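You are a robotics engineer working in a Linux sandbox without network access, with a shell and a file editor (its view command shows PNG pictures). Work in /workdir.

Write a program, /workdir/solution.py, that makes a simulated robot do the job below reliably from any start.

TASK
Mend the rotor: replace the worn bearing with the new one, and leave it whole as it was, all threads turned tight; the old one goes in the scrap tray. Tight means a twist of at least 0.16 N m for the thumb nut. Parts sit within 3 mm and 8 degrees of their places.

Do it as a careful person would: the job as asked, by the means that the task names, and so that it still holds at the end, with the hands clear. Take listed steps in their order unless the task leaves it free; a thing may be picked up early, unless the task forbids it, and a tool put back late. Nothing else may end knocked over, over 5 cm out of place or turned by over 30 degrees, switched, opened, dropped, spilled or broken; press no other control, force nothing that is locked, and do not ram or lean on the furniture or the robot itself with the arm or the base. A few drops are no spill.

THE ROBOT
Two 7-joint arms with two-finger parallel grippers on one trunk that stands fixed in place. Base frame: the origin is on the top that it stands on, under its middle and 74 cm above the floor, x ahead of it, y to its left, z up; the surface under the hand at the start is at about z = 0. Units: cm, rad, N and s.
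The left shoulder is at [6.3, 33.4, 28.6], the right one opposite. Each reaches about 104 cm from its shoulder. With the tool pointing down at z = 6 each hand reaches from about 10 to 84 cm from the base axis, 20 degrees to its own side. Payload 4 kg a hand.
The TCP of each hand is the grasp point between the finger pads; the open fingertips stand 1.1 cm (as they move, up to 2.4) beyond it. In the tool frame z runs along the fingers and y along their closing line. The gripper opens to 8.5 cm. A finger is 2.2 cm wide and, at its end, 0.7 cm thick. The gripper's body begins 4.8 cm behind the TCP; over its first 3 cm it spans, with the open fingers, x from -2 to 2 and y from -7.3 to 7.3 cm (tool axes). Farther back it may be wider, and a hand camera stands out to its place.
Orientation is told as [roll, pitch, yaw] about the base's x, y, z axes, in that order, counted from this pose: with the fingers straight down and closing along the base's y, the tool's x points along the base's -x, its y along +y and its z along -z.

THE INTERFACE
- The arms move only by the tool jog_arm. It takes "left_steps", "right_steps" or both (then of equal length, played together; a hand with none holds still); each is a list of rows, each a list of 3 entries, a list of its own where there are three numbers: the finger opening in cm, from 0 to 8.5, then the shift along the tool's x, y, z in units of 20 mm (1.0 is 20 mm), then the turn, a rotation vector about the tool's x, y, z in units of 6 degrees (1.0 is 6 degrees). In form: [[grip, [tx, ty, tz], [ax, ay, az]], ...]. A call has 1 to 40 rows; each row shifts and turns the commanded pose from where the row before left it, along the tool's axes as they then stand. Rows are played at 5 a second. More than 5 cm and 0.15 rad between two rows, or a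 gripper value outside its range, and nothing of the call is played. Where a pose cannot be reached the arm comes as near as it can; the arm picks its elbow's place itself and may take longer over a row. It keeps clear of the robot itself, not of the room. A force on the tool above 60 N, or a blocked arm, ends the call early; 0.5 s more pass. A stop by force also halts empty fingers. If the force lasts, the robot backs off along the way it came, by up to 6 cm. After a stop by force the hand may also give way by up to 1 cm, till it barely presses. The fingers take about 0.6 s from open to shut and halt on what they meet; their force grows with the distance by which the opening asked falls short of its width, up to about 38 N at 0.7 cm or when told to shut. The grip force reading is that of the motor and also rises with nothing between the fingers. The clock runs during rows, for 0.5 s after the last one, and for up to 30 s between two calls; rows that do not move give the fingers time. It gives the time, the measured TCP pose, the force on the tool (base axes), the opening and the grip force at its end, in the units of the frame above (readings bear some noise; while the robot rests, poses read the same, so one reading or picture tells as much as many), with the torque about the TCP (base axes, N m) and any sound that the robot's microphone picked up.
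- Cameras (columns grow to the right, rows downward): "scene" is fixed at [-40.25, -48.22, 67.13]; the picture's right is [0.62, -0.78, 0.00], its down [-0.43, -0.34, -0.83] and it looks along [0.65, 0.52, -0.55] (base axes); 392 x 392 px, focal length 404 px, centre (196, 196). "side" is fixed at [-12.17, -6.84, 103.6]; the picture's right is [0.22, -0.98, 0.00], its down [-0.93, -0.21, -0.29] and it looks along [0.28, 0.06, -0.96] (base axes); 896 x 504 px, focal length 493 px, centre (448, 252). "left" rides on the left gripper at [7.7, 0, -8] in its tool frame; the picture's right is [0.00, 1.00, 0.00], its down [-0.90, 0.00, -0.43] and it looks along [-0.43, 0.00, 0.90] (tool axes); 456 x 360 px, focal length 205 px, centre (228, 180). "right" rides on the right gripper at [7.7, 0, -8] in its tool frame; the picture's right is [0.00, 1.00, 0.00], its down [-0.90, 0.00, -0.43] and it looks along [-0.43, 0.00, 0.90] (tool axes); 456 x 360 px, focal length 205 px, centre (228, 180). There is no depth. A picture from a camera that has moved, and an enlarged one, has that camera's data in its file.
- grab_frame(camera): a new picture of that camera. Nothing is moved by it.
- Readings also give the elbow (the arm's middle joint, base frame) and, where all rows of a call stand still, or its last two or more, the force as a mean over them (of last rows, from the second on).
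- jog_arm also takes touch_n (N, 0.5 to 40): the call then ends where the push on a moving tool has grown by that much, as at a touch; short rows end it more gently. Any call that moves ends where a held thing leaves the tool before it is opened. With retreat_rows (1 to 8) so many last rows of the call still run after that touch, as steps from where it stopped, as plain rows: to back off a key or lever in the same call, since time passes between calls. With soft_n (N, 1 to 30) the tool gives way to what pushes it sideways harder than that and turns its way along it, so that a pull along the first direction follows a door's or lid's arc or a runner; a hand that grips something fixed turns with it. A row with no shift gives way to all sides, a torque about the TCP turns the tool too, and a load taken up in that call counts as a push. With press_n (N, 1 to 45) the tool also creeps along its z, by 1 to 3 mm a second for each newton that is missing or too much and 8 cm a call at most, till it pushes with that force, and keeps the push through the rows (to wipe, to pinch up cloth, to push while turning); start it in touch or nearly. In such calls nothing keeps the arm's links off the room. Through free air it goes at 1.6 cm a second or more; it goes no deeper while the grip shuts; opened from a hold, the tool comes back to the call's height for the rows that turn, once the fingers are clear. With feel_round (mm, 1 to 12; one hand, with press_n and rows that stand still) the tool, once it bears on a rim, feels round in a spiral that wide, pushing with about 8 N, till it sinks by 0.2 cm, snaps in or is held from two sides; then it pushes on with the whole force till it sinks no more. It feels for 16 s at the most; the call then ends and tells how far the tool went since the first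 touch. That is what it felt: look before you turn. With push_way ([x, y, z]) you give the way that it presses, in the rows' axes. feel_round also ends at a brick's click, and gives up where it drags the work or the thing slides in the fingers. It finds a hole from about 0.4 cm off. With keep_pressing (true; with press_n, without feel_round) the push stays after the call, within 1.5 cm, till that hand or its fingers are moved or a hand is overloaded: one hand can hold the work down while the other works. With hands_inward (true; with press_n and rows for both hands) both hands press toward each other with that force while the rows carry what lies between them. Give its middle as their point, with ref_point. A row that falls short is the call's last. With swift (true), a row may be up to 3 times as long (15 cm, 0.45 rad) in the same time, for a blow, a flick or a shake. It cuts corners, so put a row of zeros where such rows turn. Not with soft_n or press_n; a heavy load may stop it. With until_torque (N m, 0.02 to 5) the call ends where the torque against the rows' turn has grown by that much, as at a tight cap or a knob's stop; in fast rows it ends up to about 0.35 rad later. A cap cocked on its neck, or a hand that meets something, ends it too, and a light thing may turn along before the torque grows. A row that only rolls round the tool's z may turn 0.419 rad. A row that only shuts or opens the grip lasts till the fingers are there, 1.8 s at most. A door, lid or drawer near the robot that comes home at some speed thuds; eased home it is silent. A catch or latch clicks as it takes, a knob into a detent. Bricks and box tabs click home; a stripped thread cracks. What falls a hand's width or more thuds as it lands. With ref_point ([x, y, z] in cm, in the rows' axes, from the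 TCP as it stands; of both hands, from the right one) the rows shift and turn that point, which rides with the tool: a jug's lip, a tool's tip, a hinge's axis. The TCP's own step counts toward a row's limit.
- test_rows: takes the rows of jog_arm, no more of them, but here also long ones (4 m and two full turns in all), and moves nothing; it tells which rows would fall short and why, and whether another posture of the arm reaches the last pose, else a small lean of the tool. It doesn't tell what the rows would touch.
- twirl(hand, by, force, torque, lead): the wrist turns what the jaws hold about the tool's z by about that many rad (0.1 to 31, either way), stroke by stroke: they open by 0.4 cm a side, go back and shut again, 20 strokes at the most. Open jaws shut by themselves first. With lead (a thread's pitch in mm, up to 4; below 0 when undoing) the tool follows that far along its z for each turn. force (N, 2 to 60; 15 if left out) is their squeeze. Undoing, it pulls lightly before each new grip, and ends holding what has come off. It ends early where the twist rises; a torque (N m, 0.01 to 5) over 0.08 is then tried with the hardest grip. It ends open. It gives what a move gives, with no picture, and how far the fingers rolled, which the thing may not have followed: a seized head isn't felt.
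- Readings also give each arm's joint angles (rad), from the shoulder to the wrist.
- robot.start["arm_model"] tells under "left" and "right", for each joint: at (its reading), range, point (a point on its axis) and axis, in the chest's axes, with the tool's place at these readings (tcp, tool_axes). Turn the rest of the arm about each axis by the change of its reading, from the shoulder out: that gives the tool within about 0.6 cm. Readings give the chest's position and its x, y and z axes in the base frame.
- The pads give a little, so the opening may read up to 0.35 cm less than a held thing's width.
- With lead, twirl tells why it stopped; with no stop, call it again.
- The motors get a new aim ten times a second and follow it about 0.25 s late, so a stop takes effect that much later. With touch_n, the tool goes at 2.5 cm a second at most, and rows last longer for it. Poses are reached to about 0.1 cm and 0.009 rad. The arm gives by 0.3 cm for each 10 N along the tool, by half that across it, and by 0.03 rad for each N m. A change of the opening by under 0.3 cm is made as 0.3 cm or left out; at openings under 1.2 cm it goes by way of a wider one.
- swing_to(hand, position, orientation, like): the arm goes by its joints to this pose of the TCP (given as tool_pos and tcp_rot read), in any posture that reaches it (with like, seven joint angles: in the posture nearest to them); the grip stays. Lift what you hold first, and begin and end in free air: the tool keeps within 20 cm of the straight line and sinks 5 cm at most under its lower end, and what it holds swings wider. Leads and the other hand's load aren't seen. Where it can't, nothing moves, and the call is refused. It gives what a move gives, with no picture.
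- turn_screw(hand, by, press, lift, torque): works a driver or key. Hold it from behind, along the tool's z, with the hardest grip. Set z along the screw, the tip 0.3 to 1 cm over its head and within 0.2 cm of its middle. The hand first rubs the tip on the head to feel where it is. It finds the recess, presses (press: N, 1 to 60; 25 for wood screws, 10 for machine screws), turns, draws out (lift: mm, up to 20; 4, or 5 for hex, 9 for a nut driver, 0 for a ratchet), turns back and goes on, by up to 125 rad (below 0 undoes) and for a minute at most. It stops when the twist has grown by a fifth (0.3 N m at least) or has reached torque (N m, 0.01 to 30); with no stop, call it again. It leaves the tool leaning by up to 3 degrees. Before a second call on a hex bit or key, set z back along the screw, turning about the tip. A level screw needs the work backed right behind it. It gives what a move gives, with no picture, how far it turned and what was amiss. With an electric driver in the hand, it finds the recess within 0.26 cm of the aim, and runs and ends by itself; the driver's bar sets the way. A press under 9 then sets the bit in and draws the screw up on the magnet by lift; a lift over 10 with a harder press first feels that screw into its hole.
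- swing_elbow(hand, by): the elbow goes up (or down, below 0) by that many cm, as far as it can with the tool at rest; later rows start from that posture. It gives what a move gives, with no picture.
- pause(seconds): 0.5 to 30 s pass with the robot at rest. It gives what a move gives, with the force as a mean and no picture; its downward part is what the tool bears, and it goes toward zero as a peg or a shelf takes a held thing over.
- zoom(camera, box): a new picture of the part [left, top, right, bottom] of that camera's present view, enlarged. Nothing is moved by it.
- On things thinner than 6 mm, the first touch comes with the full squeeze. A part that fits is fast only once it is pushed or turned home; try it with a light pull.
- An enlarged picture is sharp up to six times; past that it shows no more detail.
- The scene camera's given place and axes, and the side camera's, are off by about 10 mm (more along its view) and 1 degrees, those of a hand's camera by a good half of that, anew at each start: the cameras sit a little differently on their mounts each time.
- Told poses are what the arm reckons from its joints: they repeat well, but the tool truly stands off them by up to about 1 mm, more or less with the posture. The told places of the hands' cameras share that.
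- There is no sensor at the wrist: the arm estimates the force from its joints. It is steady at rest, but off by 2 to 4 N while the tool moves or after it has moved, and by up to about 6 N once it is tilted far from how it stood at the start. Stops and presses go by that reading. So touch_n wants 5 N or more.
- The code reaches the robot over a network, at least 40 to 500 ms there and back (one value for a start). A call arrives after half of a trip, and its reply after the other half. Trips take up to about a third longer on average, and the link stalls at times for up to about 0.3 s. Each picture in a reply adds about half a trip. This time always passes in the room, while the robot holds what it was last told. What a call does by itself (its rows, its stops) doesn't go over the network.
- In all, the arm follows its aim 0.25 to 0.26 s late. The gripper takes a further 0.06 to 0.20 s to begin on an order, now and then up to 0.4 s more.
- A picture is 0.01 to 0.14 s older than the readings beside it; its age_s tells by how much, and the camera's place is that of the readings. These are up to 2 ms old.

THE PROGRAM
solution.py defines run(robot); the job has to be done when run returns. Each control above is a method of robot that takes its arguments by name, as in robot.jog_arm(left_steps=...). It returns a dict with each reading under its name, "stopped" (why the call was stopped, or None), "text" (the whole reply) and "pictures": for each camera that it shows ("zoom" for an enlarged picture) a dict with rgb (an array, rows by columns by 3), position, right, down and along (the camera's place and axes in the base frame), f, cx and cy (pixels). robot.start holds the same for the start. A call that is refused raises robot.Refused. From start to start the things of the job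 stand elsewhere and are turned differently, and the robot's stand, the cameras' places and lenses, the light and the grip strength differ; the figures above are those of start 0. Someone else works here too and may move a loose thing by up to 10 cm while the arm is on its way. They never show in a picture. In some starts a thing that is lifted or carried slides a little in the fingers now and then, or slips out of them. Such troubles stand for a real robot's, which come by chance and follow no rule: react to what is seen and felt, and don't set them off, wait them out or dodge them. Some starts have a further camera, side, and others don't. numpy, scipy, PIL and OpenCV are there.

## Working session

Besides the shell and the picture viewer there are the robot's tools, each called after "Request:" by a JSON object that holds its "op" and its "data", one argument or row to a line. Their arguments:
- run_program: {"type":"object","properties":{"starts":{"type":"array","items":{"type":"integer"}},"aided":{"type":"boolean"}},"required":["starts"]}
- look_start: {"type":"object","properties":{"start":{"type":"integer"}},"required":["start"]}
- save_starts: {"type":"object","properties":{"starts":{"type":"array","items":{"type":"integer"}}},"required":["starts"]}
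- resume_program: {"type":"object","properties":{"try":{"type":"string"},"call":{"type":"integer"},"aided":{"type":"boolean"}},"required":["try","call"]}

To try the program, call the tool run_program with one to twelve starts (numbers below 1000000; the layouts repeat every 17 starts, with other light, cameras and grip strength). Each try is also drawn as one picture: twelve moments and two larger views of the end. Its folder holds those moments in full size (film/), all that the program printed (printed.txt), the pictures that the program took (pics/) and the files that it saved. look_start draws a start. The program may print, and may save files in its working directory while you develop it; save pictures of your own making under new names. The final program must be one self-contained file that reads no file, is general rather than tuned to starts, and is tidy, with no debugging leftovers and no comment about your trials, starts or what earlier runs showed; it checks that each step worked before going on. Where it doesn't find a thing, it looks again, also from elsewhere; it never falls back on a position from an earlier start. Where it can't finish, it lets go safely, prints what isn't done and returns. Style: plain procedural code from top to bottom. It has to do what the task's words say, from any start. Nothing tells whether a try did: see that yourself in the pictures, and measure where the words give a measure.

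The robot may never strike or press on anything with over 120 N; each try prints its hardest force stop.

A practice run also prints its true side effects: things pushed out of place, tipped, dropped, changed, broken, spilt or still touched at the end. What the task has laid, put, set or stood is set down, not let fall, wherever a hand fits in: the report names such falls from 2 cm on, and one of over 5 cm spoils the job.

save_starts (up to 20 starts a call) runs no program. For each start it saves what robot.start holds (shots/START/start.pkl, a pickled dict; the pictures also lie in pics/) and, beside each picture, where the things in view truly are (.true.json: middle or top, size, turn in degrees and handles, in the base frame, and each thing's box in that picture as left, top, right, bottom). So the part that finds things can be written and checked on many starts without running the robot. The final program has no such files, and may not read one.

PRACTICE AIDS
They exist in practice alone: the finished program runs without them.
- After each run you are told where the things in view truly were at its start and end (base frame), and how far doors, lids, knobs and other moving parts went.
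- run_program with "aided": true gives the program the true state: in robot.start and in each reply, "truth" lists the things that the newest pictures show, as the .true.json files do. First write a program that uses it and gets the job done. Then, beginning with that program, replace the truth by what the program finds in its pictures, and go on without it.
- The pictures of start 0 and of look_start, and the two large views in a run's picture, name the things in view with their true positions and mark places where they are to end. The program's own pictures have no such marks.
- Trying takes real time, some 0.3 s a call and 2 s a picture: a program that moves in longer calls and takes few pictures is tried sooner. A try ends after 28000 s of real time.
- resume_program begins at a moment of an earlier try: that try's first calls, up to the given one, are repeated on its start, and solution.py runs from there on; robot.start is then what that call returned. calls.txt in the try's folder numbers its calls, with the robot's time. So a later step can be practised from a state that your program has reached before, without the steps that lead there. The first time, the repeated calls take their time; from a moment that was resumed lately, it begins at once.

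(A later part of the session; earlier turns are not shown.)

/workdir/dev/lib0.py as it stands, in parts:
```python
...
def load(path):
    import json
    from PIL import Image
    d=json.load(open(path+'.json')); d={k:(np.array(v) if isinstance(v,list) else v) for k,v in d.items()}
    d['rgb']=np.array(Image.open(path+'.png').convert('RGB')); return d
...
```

Request:
{"op": "run_program", "data": {
  "starts": [170,172,175,176,177,178,180,181,182,184,185,186],
  "aided": false
}}

```text
start 170: the program ran to its end; ended at 832 s after 500 calls; force stops 0; side effects: none; picture: runs/030_start170/film.png
truly, at the start (base frame, cm): new bearing middle [7.6, -20.1, 0.6], turned -156.0 degrees; wash arm middle [9.8, -5.0, 6.0], turned -90.0 degrees; spacer middle [9.8, -5.0, 8.3], turned -90.0 degrees; slide ring middle [9.8, -5.0, 9.7], turned -90.0 degrees; rinse arm middle [9.8, -5.0, 11.3], turned -65.0 degrees; thumb nut middle [9.8, -5.0, 13.1], turned -90.0 degrees; worn bearing middle [9.8, -5.0, 4.1], turned -90.0 degrees; scrap tray top [24.9, 25.9, 0.4], turned -76.0 degrees; leaflet middle [47.8, 3.0, 13.3], turned -95.0 degrees; lid middle [50.3, -55.0, 10.6], turned -84.0 degrees; scrap tray middle [24.9, 25.9, 1.3], turned -76.0 degrees; soda crystals tub middle [50.3, -55.0, 5.4], turned -84.0 degrees
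truly, at the end (base frame, cm): new bearing middle [9.8, -5.0, 4.1], turned 160.0 degrees; wash arm middle [9.9, -5.0, 6.0], turned -90.0 degrees; spacer middle [9.8, -5.0, 8.3], turned -75.0 degrees; slide ring middle [9.8, -5.0, 9.7], turned -90.0 degrees; rinse arm middle [9.8, -5.0, 11.3], turned -65.0 degrees; thumb nut middle [9.8, -5.0, 13.1], turned 42.0 degrees; worn bearing middle [24.5, 25.7, 1.0], turned -171.0 degrees; scrap tray top [24.7, 25.8, 0.4], turned -76.0 degrees; leaflet middle [47.8, 3.0, 13.3], turned -95.0 degrees; scrap tray middle [24.7, 25.8, 1.3], turned -76.0 degrees
The rinse arm has slipped from the fingers.
The nut is tight: it bears a twist of about 0.41 N m.
The rotor is mended and the worn bearing lies in the scrap tray.

start 172: the program ran to its end; ended at 774 s after 495 calls; force stops 0; side effects: none; picture: runs/030_start172/film.png
truly, at the start (base frame, cm): new bearing middle [18.4, 3.4, 0.6], turned -129.0 degrees; wash arm middle [9.8, -5.0, 6.0], turned -90.0 degrees; slide ring middle [9.8, -5.0, 9.7], turned -90.0 degrees; rinse arm middle [9.8, -5.0, 11.3], turned -65.0 degrees; thumb nut middle [9.8, -5.0, 13.1], turned -90.0 degrees; scrap tray top [18.0, 21.9, 0.4], turned -106.0 degrees; leaflet middle [49.0, 2.1, 13.3], turned -81.0 degrees; scrap tray middle [18.0, 21.9, 1.3], turned -106.0 degrees
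truly, at the end (base frame, cm): new bearing middle [9.7, -5.0, 4.1], turned -23.0 degrees; wash arm middle [9.8, -4.9, 6.0], turned -90.0 degrees; spacer middle [9.8, -5.0, 8.3], turned -105.0 degrees; slide ring middle [9.7, -5.0, 9.7], turned -90.0 degrees; rinse arm middle [9.7, -5.1, 11.3], turned -65.0 degrees; thumb nut middle [9.8, -5.0, 13.1], turned -19.0 degrees; worn bearing middle [18.3, 22.2, 1.0], turned -59.0 degrees; scrap tray top [18.0, 21.9, 0.4], turned -106.0 degrees; scrap tray middle [18.0, 21.9, 1.3], turned -106.0 degrees
The nut is tight: it bears a twist of about 0.45 N m.
The rotor is mended and the worn bearing lies in the scrap tray.

start 175: the program ran to its end; ended at 733 s after 463 calls; force stops 0; side effects: none; picture: runs/030_start175/film.png
truly, at the start (base frame, cm): new bearing middle [32.3, -21.4, 0.6], turned -148.0 degrees; wash arm middle [9.8, -5.0, 6.0], turned -90.0 degrees; slide ring middle [9.8, -5.0, 9.7], turned -90.0 degrees; rinse arm middle [9.8, -5.0, 11.3], turned -65.0 degrees; thumb nut middle [9.8, -5.0, 13.1], turned -90.0 degrees; scrap tray top [25.0, 20.1, 0.4], turned -58.0 degrees; leaflet middle [50.2, -0.7, 13.3], turned -91.0 degrees; lid middle [50.3, -55.0, 10.6], turned -84.0 degrees; scrap tray middle [25.0, 20.1, 1.3], turned -58.0 degrees; soda crystals tub middle [50.3, -55.0, 5.4], turned -84.0 degrees
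truly, at the end (base frame, cm): new bearing middle [9.8, -5.0, 4.1], turned 32.0 degrees; wash arm middle [9.8, -5.0, 6.0], turned -90.0 degrees; spacer middle [9.7, -5.0, 8.3], turned -119.0 degrees; slide ring middle [9.8, -5.1, 9.7], turned -90.0 degrees; rinse arm middle [9.8, -5.1, 11.3], turned -65.0 degrees; thumb nut middle [9.8, -5.0, 13.1], turned 43.0 degrees; worn bearing middle [24.8, 20.2, 1.0], turned 150.0 degrees; scrap tray top [25.0, 20.1, 0.4], turned -58.0 degrees; scrap tray middle [25.0, 20.1, 1.3], turned -58.0 degrees
The nut is tight: it bears a twist of about 0.39 N m.
The rotor is mended and the worn bearing lies in the scrap tray.

start 176: the program ran to its end; ended at 725 s after 506 calls; force stops 0; side effects: none; picture: runs/030_start176/film.png
truly, at the start (base frame, cm): new bearing middle [-0.2, 9.5, 0.6], turned -90.0 degrees; wash arm middle [15.2, 10.0, 6.0], turned 90.0 degrees; spacer middle [15.2, 10.0, 8.3], turned 90.0 degrees; slide ring middle [15.2, 10.0, 9.7], turned 90.0 degrees; rinse arm middle [15.2, 10.0, 11.3], turned 115.0 degrees; thumb nut middle [15.2, 10.0, 13.1], turned 90.0 degrees; worn bearing middle [15.2, 10.0, 4.1], turned 90.0 degrees; scrap tray top [4.2, -15.8, 0.4], turned 101.0 degrees
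truly, at the end (base frame, cm): new bearing middle [15.3, 10.0, 4.1], turned -135.0 degrees; wash arm middle [15.1, 10.0, 6.0], turned 89.0 degrees; spacer middle [15.2, 10.1, 8.3], turned 60.0 degrees; slide ring middle [15.2, 10.0, 9.7], turned 45.0 degrees; rinse arm middle [15.2, 10.0, 11.3], turned 114.0 degrees; thumb nut middle [15.2, 10.0, 13.1], turned 128.0 degrees; worn bearing middle [4.2, -16.0, 1.0], turned 165.0 degrees; scrap tray top [4.2, -15.8, 0.4], turned 101.0 degrees; scrap tray middle [4.2, -15.8, 1.3], turned 101.0 degrees
The nut is tight: it bears a twist of about 0.34 N m.
The rotor is mended and the worn bearing lies in the scrap tray.

start 177: the program ran to its end; ended at 759 s after 469 calls; force stops 0; side effects: none; picture: runs/030_start177/film.png
truly, at the start (base frame, cm): new bearing middle [27.5, -18.5, 0.6], turned 72.0 degrees; wash arm middle [9.8, 5.0, 6.0], turned -90.0 degrees; slide ring middle [9.8, 5.0, 9.7], turned -90.0 degrees; rinse arm middle [9.8, 5.0, 11.3], turned -65.0 degrees; thumb nut middle [9.8, 5.0, 13.1], turned -90.0 degrees; scrap tray top [23.6, 25.1, 0.4], turned -127.0 degrees; leaflet middle [50.0, -6.7, 13.3], turned -97.0 degrees; scrap tray middle [23.6, 25.1, 1.3], turned -127.0 degrees
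truly, at the end (base frame, cm): new bearing middle [9.8, 5.0, 4.1], turned -36.0 degrees; wash arm middle [9.8, 5.0, 6.0], turned -91.0 degrees; spacer middle [9.7, 4.9, 8.3], turned -105.0 degrees; slide ring middle [9.8, 5.0, 9.7], turned -98.0 degrees; rinse arm middle [9.8, 5.0, 11.3], turned -65.0 degrees; thumb nut middle [9.8, 5.0, 13.1], turned 2.0 degrees; worn bearing middle [23.7, 25.3, 1.0], turned -150.0 degrees; scrap tray top [23.6, 25.1, 0.4], turned -127.0 degrees; scrap tray middle [23.6, 25.1, 1.3], turned -127.0 degrees; leaflet middle [50.0, -6.7, 13.3], turned -97.0 degrees
The nut is tight: it bears a twist of about 0.38 N m.
The rotor is mended and the worn bearing lies in the scrap tray.

start 178: the program ran to its end; ended at 833 s after 492 calls; force stops 0; side effects: none; picture: runs/030_start178/film.png
truly, at the start (base frame, cm): new bearing middle [18.6, -20.7, 0.6], turned -161.0 degrees; wash arm middle [9.8, -5.0, 6.0], turned -90.0 degrees; spacer middle [9.8, -5.0, 8.3], turned -90.0 degrees; slide ring middle [9.8, -5.0, 9.7], turned -90.0 degrees; rinse arm middle [9.8, -5.0, 11.3], turned -65.0 degrees; thumb nut middle [9.8, -5.0, 13.1], turned -90.0 degrees; scrap tray top [22.1, 17.8, 0.4], turned -95.0 degrees; leaflet middle [52.1, 6.9, 13.3], turned -91.0 degrees; lid middle [50.3, -55.0, 10.6], turned -84.0 degrees; soda crystals tub middle [50.3, -55.0, 5.4], turned -84.0 degrees
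truly, at the end (base frame, cm): new bearing middle [9.7, -5.0, 4.1], turned 49.0 degrees; wash arm middle [9.8, -5.1, 6.0], turned -90.0 degrees; spacer middle [9.8, -4.9, 8.3], turned -90.0 degrees; slide ring middle [9.8, -5.0, 9.7], turned -90.0 degrees; rinse arm middle [9.8, -5.0, 11.3], turned -65.0 degrees; thumb nut middle [9.8, -5.0, 13.1], turned 43.0 degrees; worn bearing middle [21.4, 18.1, 1.0], turned 158.0 degrees; scrap tray top [21.7, 17.8, 0.4], turned -95.0 degrees; scrap tray middle [21.7, 17.8, 1.3], turned -95.0 degrees
The rinse arm has slipped from the fingers.
The nut is tight: it bears a twist of about 0.53 N m.
The rotor is mended and the worn bearing lies in the scrap tray.

start 180: the program ran to its end; ended at 765 s after 468 calls; force stops 0; side effects: none; picture: runs/030_start180/film.png
truly, at the start (base frame, cm): new bearing middle [22.9, 1.5, 0.6], turned 103.0 degrees; wash arm middle [9.8, 5.0, 6.0], turned -90.0 degrees; slide ring middle [9.8, 5.0, 9.7], turned -90.0 degrees; rinse arm middle [9.8, 5.0, 11.3], turned -65.0 degrees; thumb nut middle [9.8, 5.0, 13.1], turned -90.0 degrees; scrap tray top [26.1, 31.1, 0.4], turned -128.0 degrees; leaflet middle [49.8, 9.3, 13.3], turned -91.0 degrees
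truly, at the end (base frame, cm): new bearing middle [9.7, 5.0, 4.1], turned -28.0 degrees; wash arm middle [9.7, 5.0, 6.0], turned -90.0 degrees; spacer middle [9.8, 5.0, 8.3], turned -105.0 degrees; slide ring middle [9.8, 5.1, 9.7], turned 105.0 degrees; rinse arm middle [9.9, 5.0, 11.3], turned -65.0 degrees; thumb nut middle [9.8, 5.0, 13.1], turned 12.0 degrees; worn bearing middle [26.1, 31.0, 1.0], turned -166.0 degrees; scrap tray top [26.1, 31.1, 0.4], turned -128.0 degrees; scrap tray middle [26.1, 31.1, 1.3], turned -128.0 degrees; leaflet middle [49.8, 9.3, 13.3], turned -91.0 degrees
The nut is tight: it bears a twist of about 0.39 N m.
The rotor is mended and the worn bearing lies in the scrap tray.

start 181: the program ran to its end; ended at 729 s after 467 calls; force stops 0; side effects: none; picture: runs/030_start181/film.png
truly, at the start (base frame, cm): new bearing middle [30.7, -11.8, 0.6], turned 0.0 degrees; wash arm middle [9.8, -5.0, 6.0], turned -90.0 degrees; spacer middle [9.8, -5.0, 8.3], turned -90.0 degrees; slide ring middle [9.8, -5.0, 9.7], turned -90.0 degrees; rinse arm middle [9.8, -5.0, 11.3], turned -65.0 degrees; thumb nut middle [9.8, -5.0, 13.1], turned -90.0 degrees; scrap tray top [19.1, 25.0, 0.4], turned -124.0 degrees; leaflet middle [50.5, -9.5, 13.3], turned -95.0 degrees; lid middle [50.3, -55.0, 10.6], turned -84.0 degrees
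truly, at the end (base frame, cm): new bearing middle [9.7, -5.0, 4.1], turned 180.0 degrees; wash arm middle [9.8, -5.0, 6.0], turned -90.0 degrees; spacer middle [9.8, -5.0, 8.3], turned -61.0 degrees; slide ring middle [9.8, -4.9, 9.7], turned 105.0 degrees; rinse arm middle [9.8, -5.1, 11.3], turned -65.0 degrees; thumb nut middle [9.8, -5.0, 13.1], turned 39.0 degrees; worn bearing middle [19.2, 24.8, 1.0], turned -150.0 degrees; scrap tray top [19.1, 25.0, 0.4], turned -124.0 degrees; scrap tray middle [19.1, 25.0, 1.3], turned -124.0 degrees
The nut is tight: it bears a twist of about 0.45 N m.
The rotor is mended and the worn bearing lies in the scrap tray.

start 182: the program ran to its end; ended at 971 s after 545 calls; force stops 0; side effects: none; picture: runs/030_start182/film.png
truly, at the start (base frame, cm): new bearing middle [3.5, -8.3, 0.6], turned 48.0 degrees; wash arm middle [3.4, 17.8, 6.0], turned -135.0 degrees; slide ring middle [3.4, 17.8, 9.7], turned -146.0 degrees; rinse arm middle [3.4, 17.8, 11.3], turned -133.0 degrees; thumb nut middle [3.4, 17.8, 13.1], turned -135.0 degrees; scrap tray top [31.6, 32.6, 0.4], turned -149.0 degrees; leaflet middle [36.5, 1.2, 13.3], turned -147.0 degrees; scrap tray middle [31.6, 32.6, 1.3], turned -149.0 degrees
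truly, at the end (base frame, cm): new bearing middle [3.5, 17.8, 4.1], turned 116.0 degrees; wash arm middle [3.4, 17.9, 6.0], turned -135.0 degrees; spacer middle [3.3, 17.9, 8.3], turned -134.0 degrees; slide ring middle [3.3, 17.9, 9.7], turned -75.0 degrees; rinse arm middle [3.4, 17.8, 11.3], turned -133.0 degrees; thumb nut middle [3.4, 17.8, 13.1], turned -46.0 degrees; worn bearing middle [31.7, 32.3, 1.0], turned 95.0 degrees; scrap tray top [31.7, 32.4, 0.4], turned -149.0 degrees; scrap tray middle [31.7, 32.4, 1.3], turned -149.0 degrees; leaflet middle [36.5, 1.2, 13.3], turned -147.0 degrees
The nut is tight: it bears a twist of about 0.55 N m.
The rotor is mended and the worn bearing lies in the scrap tray.

start 184: the program ran to its end; ended at 973 s after 502 calls; force stops 0; side effects: none; picture: runs/030_start184/film.png
truly, at the start (base frame, cm): new bearing middle [16.0, -18.8, 0.6], turned 21.0 degrees; wash arm middle [9.8, -5.0, 6.0], turned -90.0 degrees; slide ring middle [9.8, -5.0, 9.7], turned -90.0 degrees; rinse arm middle [9.8, -5.0, 11.3], turned -65.0 degrees; thumb nut middle [9.8, -5.0, 13.1], turned -90.0 degrees; scrap tray top [27.8, 19.6, 0.4], turned -68.0 degrees; leaflet middle [50.6, 3.4, 13.3], turned -89.0 degrees; lid middle [50.3, -55.0, 10.6], turned -84.0 degrees; scrap tray middle [27.8, 19.6, 1.3], turned -68.0 degrees; soda crystals tub middle [50.3, -55.0, 5.4], turned -84.0 degrees
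truly, at the end (base frame, cm): new bearing middle [9.9, -5.0, 4.1], turned -24.0 degrees; wash arm middle [9.8, -5.0, 6.0], turned -90.0 degrees; slide ring middle [9.8, -5.1, 9.7], turned -75.0 degrees; rinse arm middle [9.7, -5.0, 11.3], turned -65.0 degrees; thumb nut middle [9.8, -5.0, 13.1], turned 38.0 degrees; scrap tray top [27.8, 19.6, 0.4], turned -68.0 degrees; scrap tray middle [27.8, 19.6, 1.3], turned -68.0 degrees
The nut is tight: it bears a twist of about 0.39 N m.
The rotor is mended and the worn bearing lies in the scrap tray.

start 185: the program ran to its end; ended at 700 s after 474 calls; force stops 0; side effects: none; picture: runs/030_start185/film.png
truly, at the start (base frame, cm): new bearing middle [18.7, -21.1, 0.6], turned -159.0 degrees; wash arm middle [9.8, 5.0, 6.0], turned -90.0 degrees; slide ring middle [9.8, 5.0, 9.7], turned -90.0 degrees; rinse arm middle [9.8, 5.0, 11.3], turned -65.0 degrees; thumb nut middle [9.8, 5.0, 13.1], turned -90.0 degrees; scrap tray top [21.2, 33.6, 0.4], turned -90.0 degrees; leaflet middle [51.4, 9.2, 13.3], turned -88.0 degrees; scrap tray middle [21.2, 33.6, 1.3], turned -90.0 degrees
truly, at the end (base frame, cm): new bearing middle [9.9, 5.0, 4.1], turned 110.0 degrees; wash arm middle [9.8, 5.0, 6.0], turned -90.0 degrees; spacer middle [9.8, 4.9, 8.3], turned -30.0 degrees; slide ring middle [9.8, 5.0, 9.7], turned -135.0 degrees; rinse arm middle [9.8, 5.0, 11.3], turned -65.0 degrees; thumb nut middle [9.8, 5.0, 13.1], turned 11.0 degrees; worn bearing middle [21.3, 33.5, 1.0], turned -133.0 degrees; scrap tray top [21.2, 33.6, 0.4], turned -90.0 degrees; scrap tray middle [21.2, 33.6, 1.3], turned -90.0 degrees; leaflet middle [51.4, 9.2, 13.3], turned -88.0 degrees
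The nut is tight: it bears a twist of about 0.27 N m.
The rotor is mended and the worn bearing lies in the scrap tray.

start 186: the program ran to its end; ended at 814 s after 532 calls; force stops 0; side effects: none; picture: runs/030_start186/film.png
truly, at the start (base frame, cm): new bearing middle [14.8, 6.6, 0.6], turned -117.0 degrees; wash arm middle [10.2, -5.0, 6.0], turned 90.0 degrees; spacer middle [10.2, -5.0, 8.3], turned 90.0 degrees; slide ring middle [10.2, -5.0, 9.7], turned 90.0 degrees; rinse arm middle [10.2, -5.0, 11.3], turned 115.0 degrees; thumb nut middle [10.2, -5.0, 13.1], turned 90.0 degrees; worn bearing middle [10.2, -5.0, 4.1], turned 90.0 degrees; scrap tray top [3.1, -19.3, 0.4], turned 85.0 degrees
truly, at the end (base frame, cm): new bearing middle [10.2, -5.0, 4.1], turned -117.0 degrees; wash arm middle [10.1, -5.0, 6.0], turned 90.0 degrees; spacer middle [10.2, -5.1, 8.3], turned 90.0 degrees; slide ring middle [10.2, -5.0, 9.7], turned 135.0 degrees; rinse arm middle [10.2, -5.0, 11.3], turned 112.0 degrees; thumb nut middle [10.2, -5.0, 13.1], turned -151.0 degrees; worn bearing middle [3.2, -19.3, 1.0], turned 90.0 degrees; scrap tray top [3.1, -19.3, 0.4], turned 85.0 degrees; scrap tray middle [3.1, -19.3, 1.3], turned 85.0 degrees; leaflet middle [-18.5, 7.3, 13.3], turned 99.0 degrees
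The nut is tight: it bears a twist of about 0.55 N m.
The rotor is mended and the worn bearing lies in the scrap tray.
```

View /workdir/runs/030_start184/film.png

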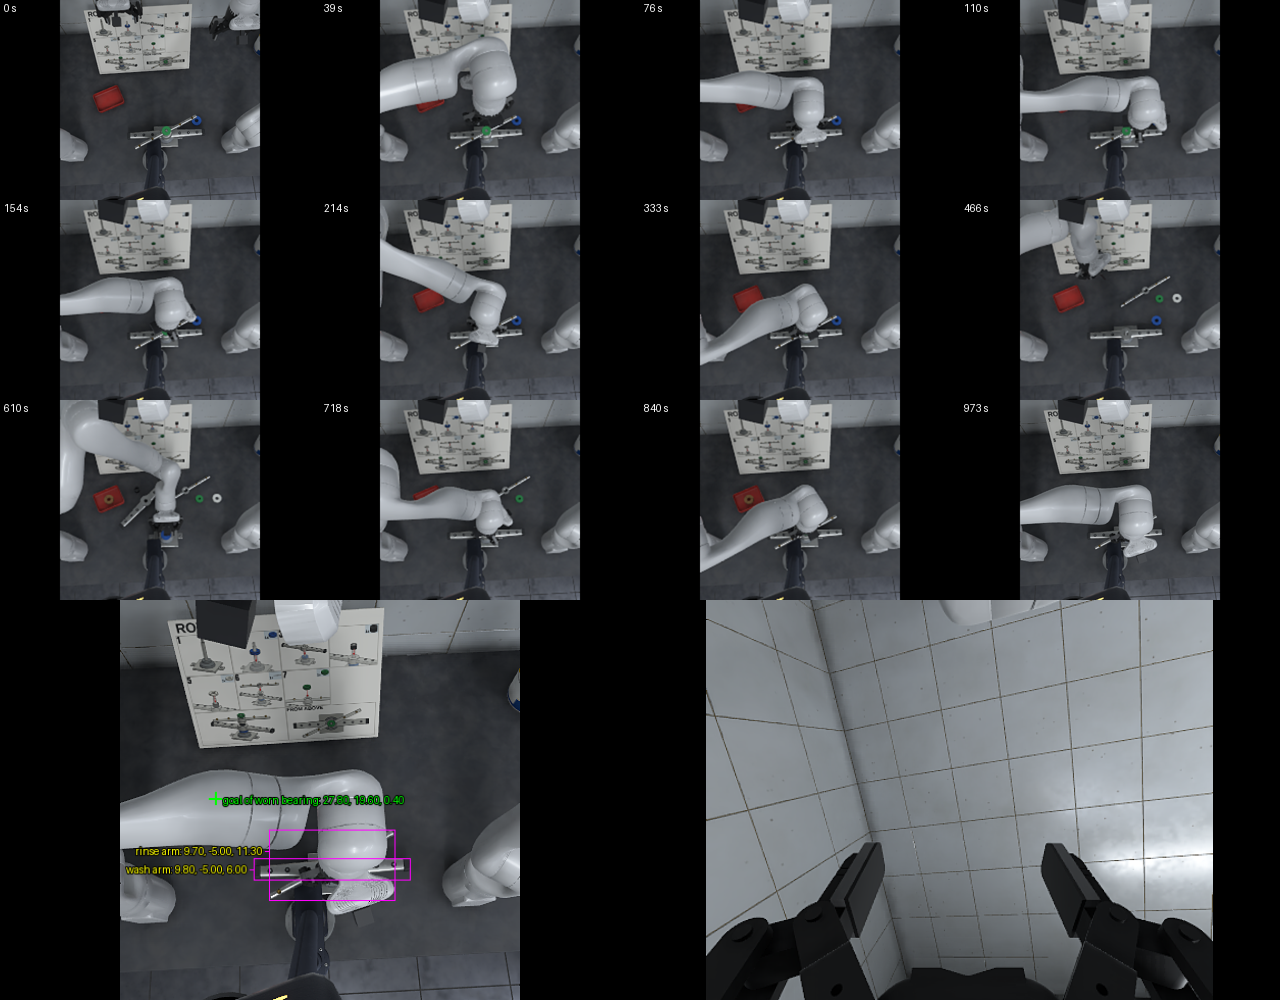

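```bash
cd /workdir && ls runs/030_start184/pics | grep png | tr '\n' ' '; echo; ls runs/030_start184/film; sed -n '/^def set_down/,/^def centre_over/p' solution.py; sed -n '/^def tray_place/,/^def hold_cost/p' solution.py; sed -n '/^def let_go/,/^def reach_for/p' solution.py
```

```text
000_left.png 000_right.png 000_scene.png 000_side.png 010_left.png 011_zoom.png 018_left.png 019_zoom.png 025_left.png 026_zoom.png 031_zoom.png 037_zoom.png 044_zoom.png 050_zoom.png 057_zoom.png 063_zoom.png 069_left.png 077_left.png 251_left.png 303_left.png 336_left.png 348_left.png 358_zoom.png 367_zoom.png 379_zoom.png 380_left.png 389_zoom.png 396_left.png 402_zoom.png 412_zoom.png 423_zoom.png 432_zoom.png 443_zoom.png 444_left.png 453_zoom.png 459_left.png 465_zoom.png 475_zoom.png 558_left.png 559_zoom.png 
00_0s.png
01_39s.png
02_76s.png
03_110s.png
04_154s.png
05_214s.png
06_333s.png
07_466s.png
08_610s.png
09_718s.png
10_840s.png
11_973s.png
def set_down(job, place, skip):
    """Set the held part down at a place; tells whether it came to rest there."""
    hold = job.held
    yaw = approach(job, hold, place.face, yaws_for(hold, place), skip, 3.3)
    if yaw is None or not -0.5 < lower(job, hold_pose(hold, place.face, yaw)[0][2]) < PARTS[hold.name].bite:
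        return False
    let_go(job)
    rise(job)
    return True


def lay_aside(job):
    """Lay the held part on the table, if possible where it can be taken in the way that is needed next."""
    name = job.held.name
    regrip = job.held is not job.holds[name]
    if regrip:
        job.spots.pop(name, None)
    for _ in range(4):
        found = name in job.spots or (regrip and choose_spot(job, job.held, job.holds[name]))
        if not (found or choose_spot(job, job.held)):
            break
        if set_down(job, job.spots[name], [name]):
            return True
        taken = job.spots.pop(name).face
        grid = level_grid(job.spindle, MAP_HALF, MAP_STEP)
        job.bare_room = np.minimum(job.bare_room, np.maximum(np.linalg.norm(grid - taken, axis=-1) - 6, 0))
    raise Stuck(f"the {name} can't be laid down")


def scrap(job):
    """Lay the held bearing in the tray; tells whether it is seen to lie there."""
    locate(job, TRAY, [job.places[TRAY].face])
    job.holds[WORN] = choose_hold(job, WORN, tray_place(job), [])
    if job.held is not job.holds[WORN] or not set_down(job, tray_place(job), []):
        return False
    laid = job.places[WORN].face
    locate(job, TRAY, [laid])
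    tray = job.places[TRAY]
    face = find_face(job, job.overviews[-1], WORN, tray_place(job).face, 5)
    if face is not None and (abs((face - tray.face) @ heading(tray.yaw + np.array([0, 90])).T) < TRAY_HALF - 1.5).all():
        return True
    locate(job, WORN, [laid])
    return False


def centre_over_spindle(job, yaws):
def tray_place(job):
    return SimpleNamespace(face=at_height(job.places[TRAY].face, TRAY_FLOOR + PARTS[WORN].height), yaw=0)


def hold_cost(job, hold, place, skip):
def let_go(job):
    """Open the fingers where the part rests, and note its place."""
    hold, job.held = job.held, None
    place = SimpleNamespace(face=job.pos + job.axes @ hold.offset, yaw=yaw_and_tilt(job.axes)[0] - hold.skew)
    if not on_spindle(job, place):
        place.face[2] = PARTS[hold.name].height
    elif hold.name != NUT:
        place.face = job.seats[hold.name].face
    job.places[hold.name] = place
    set_fingers(job, hold.width + FINGER_GAP)


def draw_off(job):
    """Draw the held part up off the spindle; tells whether it is clear.

    An arm that is held beside its hub may sag in the fingers until it jams. Then the hand leans to level it.
    """
    hold = job.held
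    for _ in range(3):
        if rise(job, touch_n=12):
            return True
        yaw, tilt = yaw_and_tilt(job.axes)
        axes = attitude(yaw, tilt - 4 * np.sign(hold.along))
        move(job, [(job.pos + (job.axes - axes) @ hold.offset, axes)], turn=0.03)
    return rise(job, touch_n=20)


def reach_for(job, hold, yaw):
```

```bash
cd /workdir && python3 - <<'EOF'
from PIL import Image
import glob
ims=[Image.open(f'runs/030_start184/pics/{n}').convert('RGB') for n in ['558_left.png','559_zoom.png','412_zoom.png','423_zoom.png','432_zoom.png','380_left.png']]
W=Image.new('RGB',(456*3,360*2))
for i,im in enumerate(ims):
    im.thumbnail((456,360)); W.paste(im,((i%3)*456,(i//3)*360))
W.save('/tmp/m184.png')
EOF
for s in 170 178 182; do echo == $s; ls runs/030_start$s/pics | grep png | tr '\n' ' '; echo; done
```

```text
== 170
000_left.png 000_right.png 000_scene.png 000_side.png 009_left.png 010_zoom.png 016_left.png 017_zoom.png 023_left.png 024_zoom.png 029_zoom.png 035_zoom.png 042_zoom.png 048_zoom.png 057_zoom.png 062_zoom.png 069_left.png 079_left.png 252_left.png 263_left.png 314_left.png 344_left.png 358_left.png 369_zoom.png 378_zoom.png 390_zoom.png 391_left.png 400_zoom.png 407_left.png 412_zoom.png 421_zoom.png 432_zoom.png 441_zoom.png 452_zoom.png 453_left.png 462_zoom.png 468_left.png 474_zoom.png 484_zoom.png 554_left.png 555_zoom.png 
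== 178
000_left.png 000_right.png 000_scene.png 000_side.png 009_left.png 010_zoom.png 016_left.png 017_zoom.png 023_left.png 024_zoom.png 029_zoom.png 035_zoom.png 041_zoom.png 047_zoom.png 056_zoom.png 061_zoom.png 067_left.png 076_left.png 247_left.png 299_left.png 328_left.png 341_left.png 347_zoom.png 361_zoom.png 372_zoom.png 373_left.png 383_zoom.png 389_left.png 395_zoom.png 404_zoom.png 414_zoom.png 424_zoom.png 434_zoom.png 435_left.png 446_left.png 451_zoom.png 452_left.png 461_zoom.png 467_left.png 473_zoom.png 483_zoom.png 545_left.png 546_zoom.png 
== 182
000_left.png 000_right.png 000_scene.png 000_side.png 009_right.png 010_zoom.png 016_right.png 017_zoom.png 023_right.png 024_zoom.png 029_zoom.png 035_zoom.png 042_zoom.png 051_right.png 061_zoom.png 067_zoom.png 073_right.png 080_right.png 264_right.png 323_right.png 353_right.png 365_right.png 372_zoom.png 398_zoom.png 407_zoom.png 421_zoom.png 422_right.png 432_zoom.png 438_right.png 443_zoom.png 453_zoom.png 463_zoom.png 472_zoom.png 484_zoom.png 485_right.png 501_zoom.png 507_right.png 512_zoom.png 520_zoom.png 601_right.png 602_zoom.png 
```

View /tmp/m184.png

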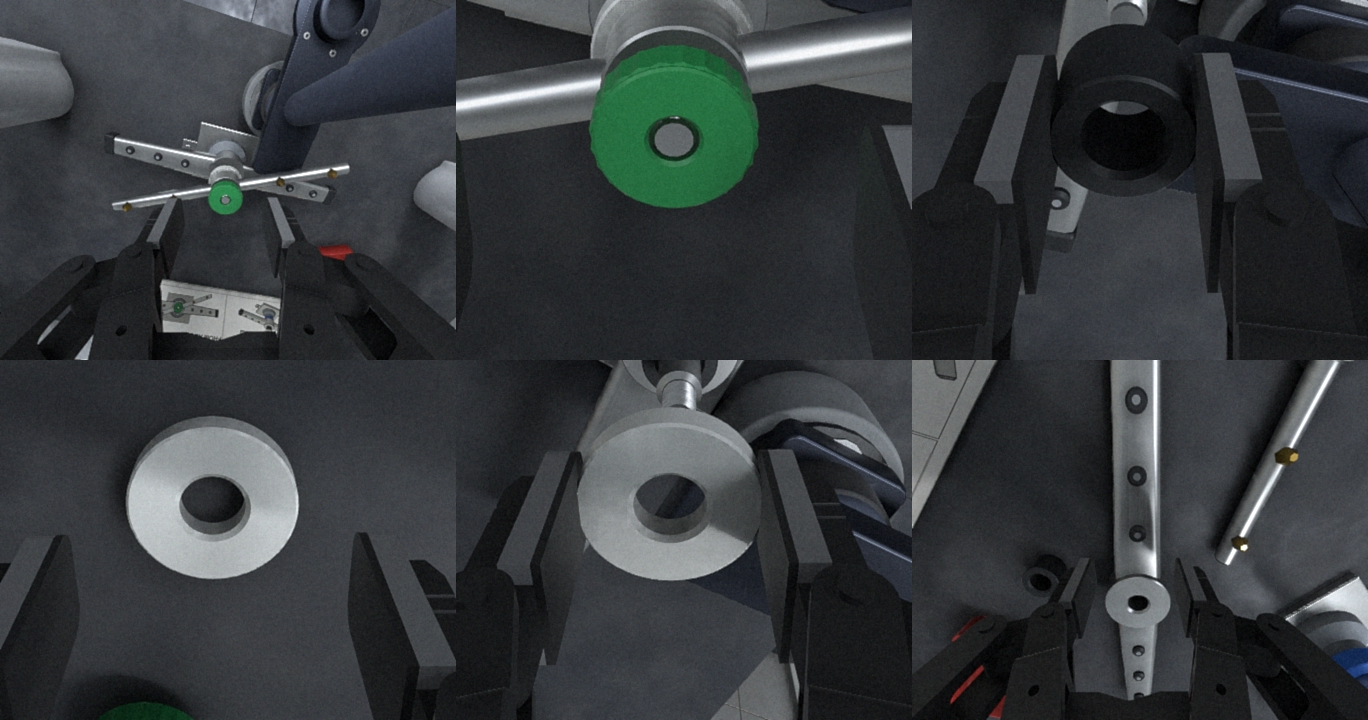

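View /workdir/runs/030_start178/film.png

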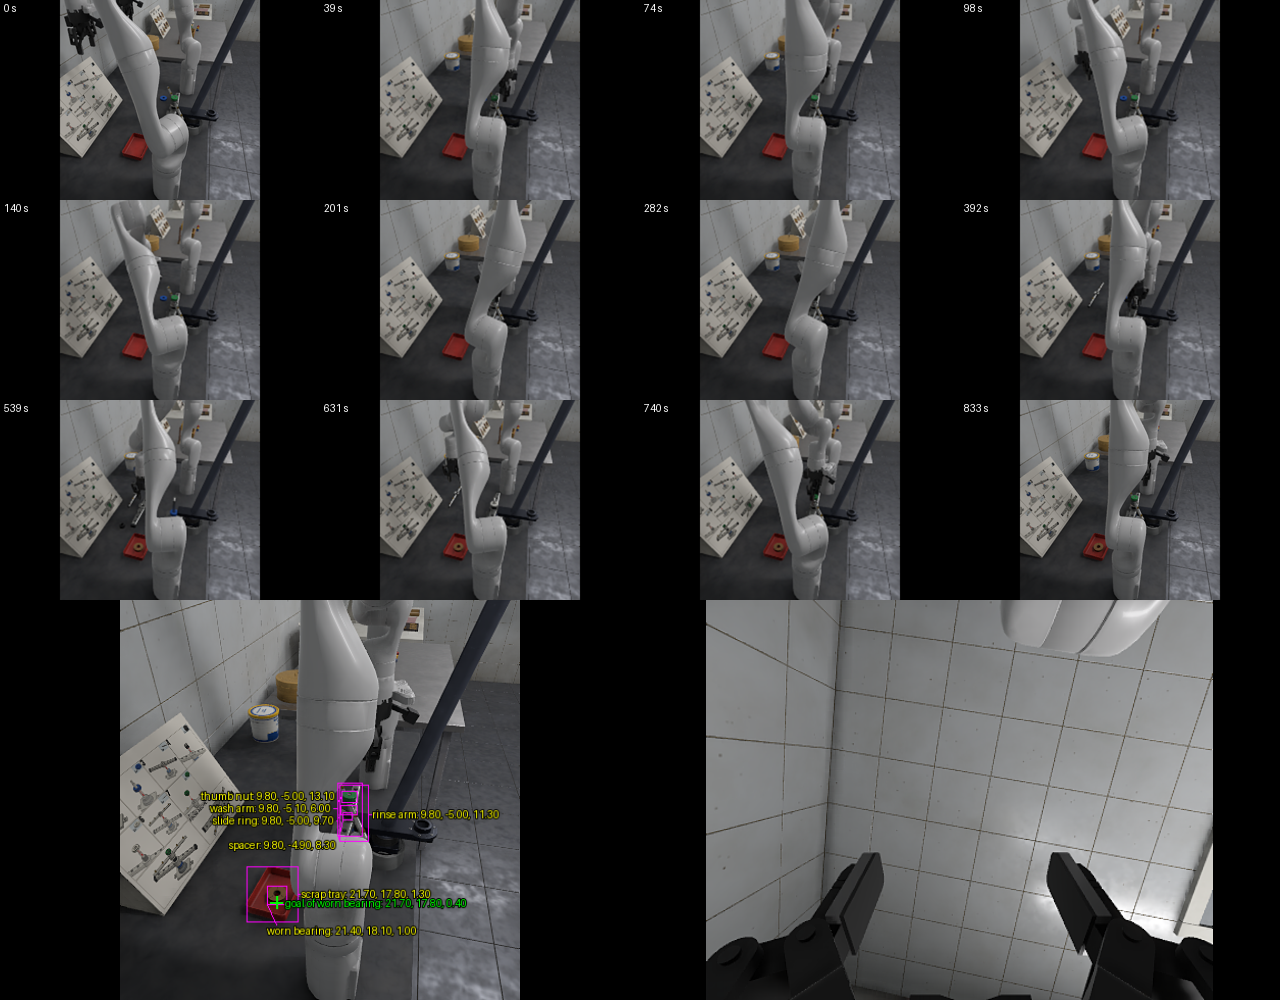

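View /workdir/runs/030_start170/film.png

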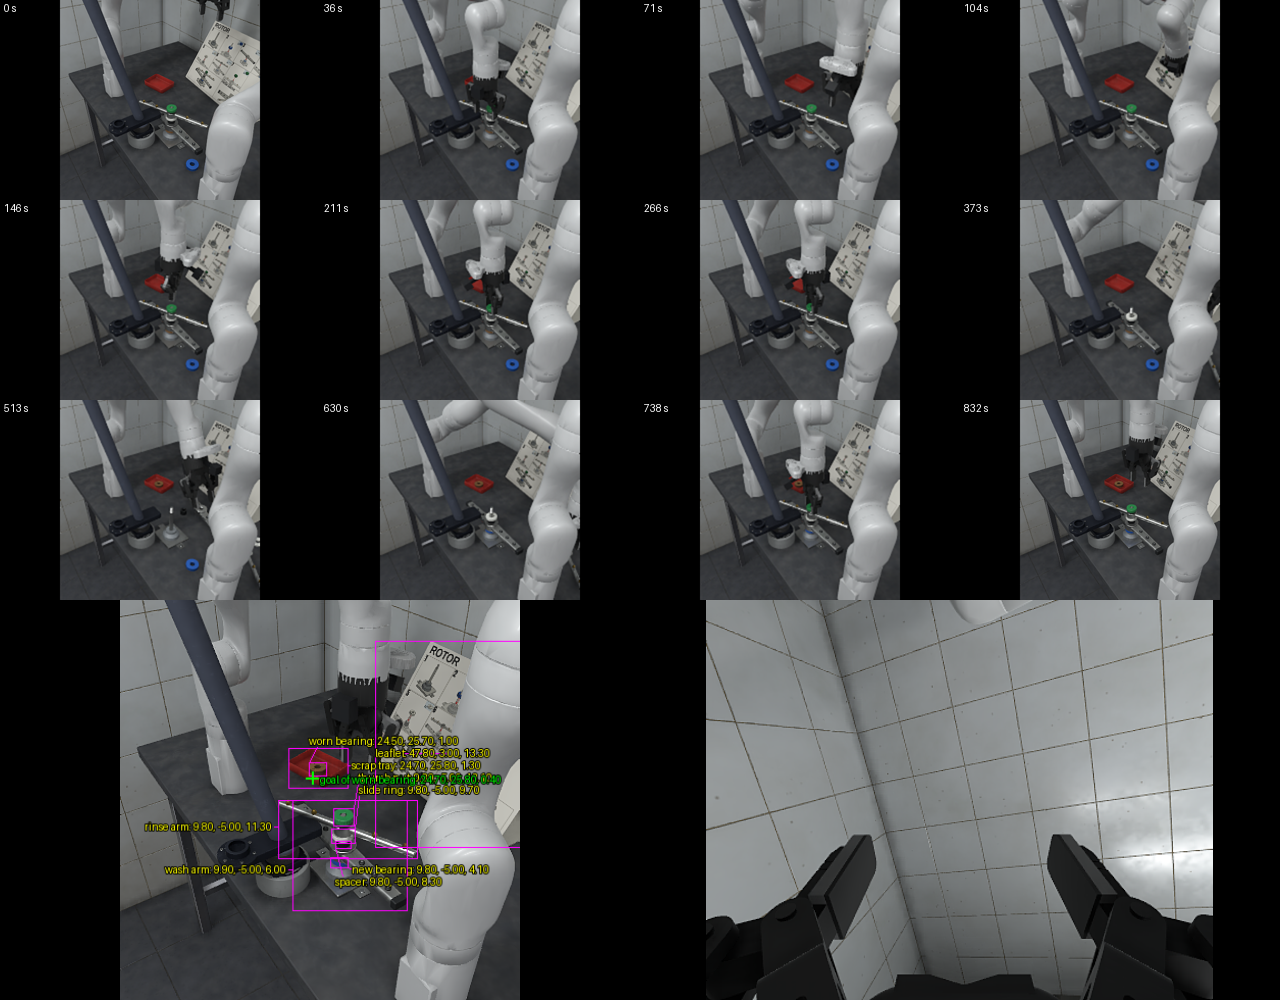

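```bash
cd /workdir && python3 - <<'EOF'
import glob, numpy as np, cv2
from scipy import ndimage
for run in ['030_start170','030_start178','030_start182']:
    print(run)
    box=None
    for f in sorted(glob.glob(f'runs/{run}/film/*.png')):
        im=cv2.imread(f)[...,::-1].astype(float)
        red=(im[...,0]>1.7*im[...,1])&(im[...,0]>1.7*im[...,2])&(im[...,0]>45)
        lab,n=ndimage.label(ndimage.binary_fill_holes(red))
        if not n: print(' ',f.split('/')[-1],'hidden'); continue
        m=lab==np.bincount(lab[lab>0]).argmax()
        print(' ',f.split('/')[-1],im.shape[:2],m.sum(),np.round(np.argwhere(m).mean(0)[::-1],2))
EOF
for s in 170 178 182; do echo == $s; grep -n "grab_frame" runs/030_start$s/calls.txt | tr '\n' ';'; echo; done
```

```text
030_start170
  00_0s.png (400, 640) 1467 [318.2  166.46]
  01_36s.png (400, 640) 195 [297.27 160.29]
  02_71s.png (400, 640) 1485 [318.12 166.23]
  03_104s.png (400, 640) 1490 [318.17 166.23]
  04_146s.png (400, 640) 1013 [310.55 164.86]
  05_211s.png (400, 640) 456 [316.3  172.14]
  06_266s.png (400, 640) 506 [316.65 171.41]
  07_373s.png (400, 640) 1490 [318.15 166.25]
  08_513s.png (400, 640) 1486 [317.66 166.67]
  09_630s.png (400, 640) 1487 [317.72 166.65]
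  10_738s.png (400, 640) 341 [314.92 173.54]
  11_832s.png (400, 640) 1465 [317.65 166.84]
030_start178
  00_0s.png (400, 640) 1816 [271.   292.93]
  01_39s.png (400, 640) 1776 [271.09 292.36]
  02_74s.png (400, 640) 1786 [271.23 292.3 ]
  03_98s.png (400, 640) 1806 [271.58 292.12]
  04_140s.png (400, 640) 1811 [271.62 292.1 ]
  05_201s.png (400, 640) 1839 [271.84 292.19]
  06_282s.png (400, 640) 1852 [271.95 292.18]
  07_392s.png (400, 640) 1771 [271.   292.37]
  08_539s.png (400, 640) 1768 [272.3  293.15]
  09_631s.png (400, 640) 1790 [272.53 293.11]
  10_740s.png (400, 640) 1746 [272.52 293.88]
  11_833s.png (400, 640) 1778 [272.46 293.44]
030_start182
  00_0s.png (400, 640) 2755 [276.28 303.4 ]
  01_38s.png (400, 640) 2756 [276.26 303.34]
  02_75s.png (400, 640) 2754 [276.25 303.32]
  03_108s.png (400, 640) 2757 [276.25 303.3 ]
  04_155s.png (400, 640) 2753 [276.26 303.31]
  05_221s.png (400, 640) 2760 [276.25 303.32]
  06_343s.png (400, 640) 2756 [276.27 303.34]
  07_476s.png (400, 640) 2761 [276.32 303.24]
  08_618s.png (400, 640) 2779 [275.47 302.65]
  09_724s.png (400, 640) 2778 [275.45 302.63]
  10_848s.png (400, 640) 2753 [275.41 302.88]
  11_971s.png (400, 640) 2748 [275.42 302.89]
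== 170
7:7 13.5 s grab_frame;13:13 20.2 s grab_frame;19:19 27.6 s grab_frame;57:57 70.0 s grab_frame;64:64 82.8 s grab_frame;213:213 336.8 s grab_frame;224:224 350.2 s grab_frame;271:271 427.4 s grab_frame;299:299 481.5 s grab_frame;312:312 500.4 s grab_frame;343:343 551.3 s grab_frame;358:358 574.4 s grab_frame;402:402 631.6 s grab_frame;417:417 652.1 s grab_frame;498:498 831.6 s grab_frame;
== 178
7:7 16.2 s grab_frame;13:13 23.0 s grab_frame;19:19 30.6 s grab_frame;56:56 70.5 s grab_frame;63:63 82.8 s grab_frame;210:210 336.0 s grab_frame;258:258 417.3 s grab_frame;285:285 469.9 s grab_frame;297:297 487.5 s grab_frame;328:328 539.3 s grab_frame;343:343 563.0 s grab_frame;387:387 623.7 s grab_frame;397:397 636.6 s grab_frame;403:403 642.6 s grab_frame;418:418 663.5 s grab_frame;491:491 832.4 s grab_frame;
== 182
7:7 15.9 s grab_frame;13:13 23.1 s grab_frame;19:19 31.2 s grab_frame;43:43 56.5 s grab_frame;61:61 76.0 s grab_frame;66:66 85.9 s grab_frame;225:225 371.7 s grab_frame;279:279 477.6 s grab_frame;307:307 534.6 s grab_frame;319:319 551.2 s grab_frame;373:373 641.9 s grab_frame;388:388 667.1 s grab_frame;433:433 736.2 s grab_frame;454:454 774.2 s grab_frame;544:544 970.0 s grab_frame;
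```

```bash
cd /workdir && python3 - <<'EOF'
import json, numpy as np, cv2
from scipy import ndimage
def tray(run,n):
    f=f'runs/{run}/pics/{n}'
    im=cv2.imread(f+'.png')[...,::-1].astype(float); j=json.load(open(f+'.json'))
    red=(im[...,0]>1.7*im[...,1])&(im[...,0]>1.7*im[...,2])&(im[...,0]>30)
    lab,k=ndimage.label(ndimage.binary_fill_holes(ndimage.binary_closing(red,iterations=2)))
    m=lab==np.bincount(lab[lab>0]).argmax()
    px=np.argwhere(m)[:,::-1]+.5
    g=lambda k: np.array(j[k] if k in j else j['camera'][k],float)
    try: o,r,d,a=g('position'),g('right'),g('down'),g('along'); fl,cx,cy=g('f'),g('cx'),g('cy')
    except Exception as e: print(j); raise
    ray=((px[:,:1]-cx)/fl)*r+((px[:,1:]-cy)/fl)*d+a
    p=o+ray*(2.6-o[2])/ray[:,2:]
    (c,s,ang)=cv2.minAreaRect(p[:,:2].astype(np.float32))
    print(run,n,'camera',np.round(o,1),'tray',np.round(c,2),np.round(s,1),round(ang))
for run,ns in [('030_start170',['069_left','344_left','358_left']),('030_start178',['067_left','328_left','341_left']),('030_start182',['073_right','353_right','365_right'])]:
    for n in ns:
        try: tray(run,n)
        except Exception as e: print(run,n,e)
EOF
rm -rf __pycache__; cmp solution.py runs/030_start170/solution.py && echo "delivered file = tested file"; awk 'length>120' solution.py | wc -l
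```

```text
030_start170 069_left camera [  3.5 -22.   32.1] tray [25.04 24.04] [11.2 14.6] 14
030_start170 344_left camera [15.5 20.3 34.9] tray [24.19 26.38] [ 9.6 12.3] 14
030_start170 358_left camera [23.4 30.3 32. ] tray [24.15 25.4 ] [ 9.3 12.3] 14
030_start178 067_left camera [ 13.9 -21.1  31.9] tray [23.55 11.87] [11.9  5.9] 31
030_start178 328_left camera [11.  18.  34.8] tray [21.6  18.57] [12.5  9.8] 86
030_start178 341_left camera [22.9 22.7 31.9] tray [20.92 17.84] [12.5  9.4] 86
030_start182 073_right camera [-1.1 -9.7 32. ] tray [30.4 31.3] [15.1 10. ] 31
030_start182 353_right camera [26.1 23.  34.9] tray [31.37 32.52] [12.3  9.3] 32
030_start182 365_right camera [25.8 26.6 34.6] tray [31.49 32.41] [12.3  9.3] 31
delivered file = tested file
0
```

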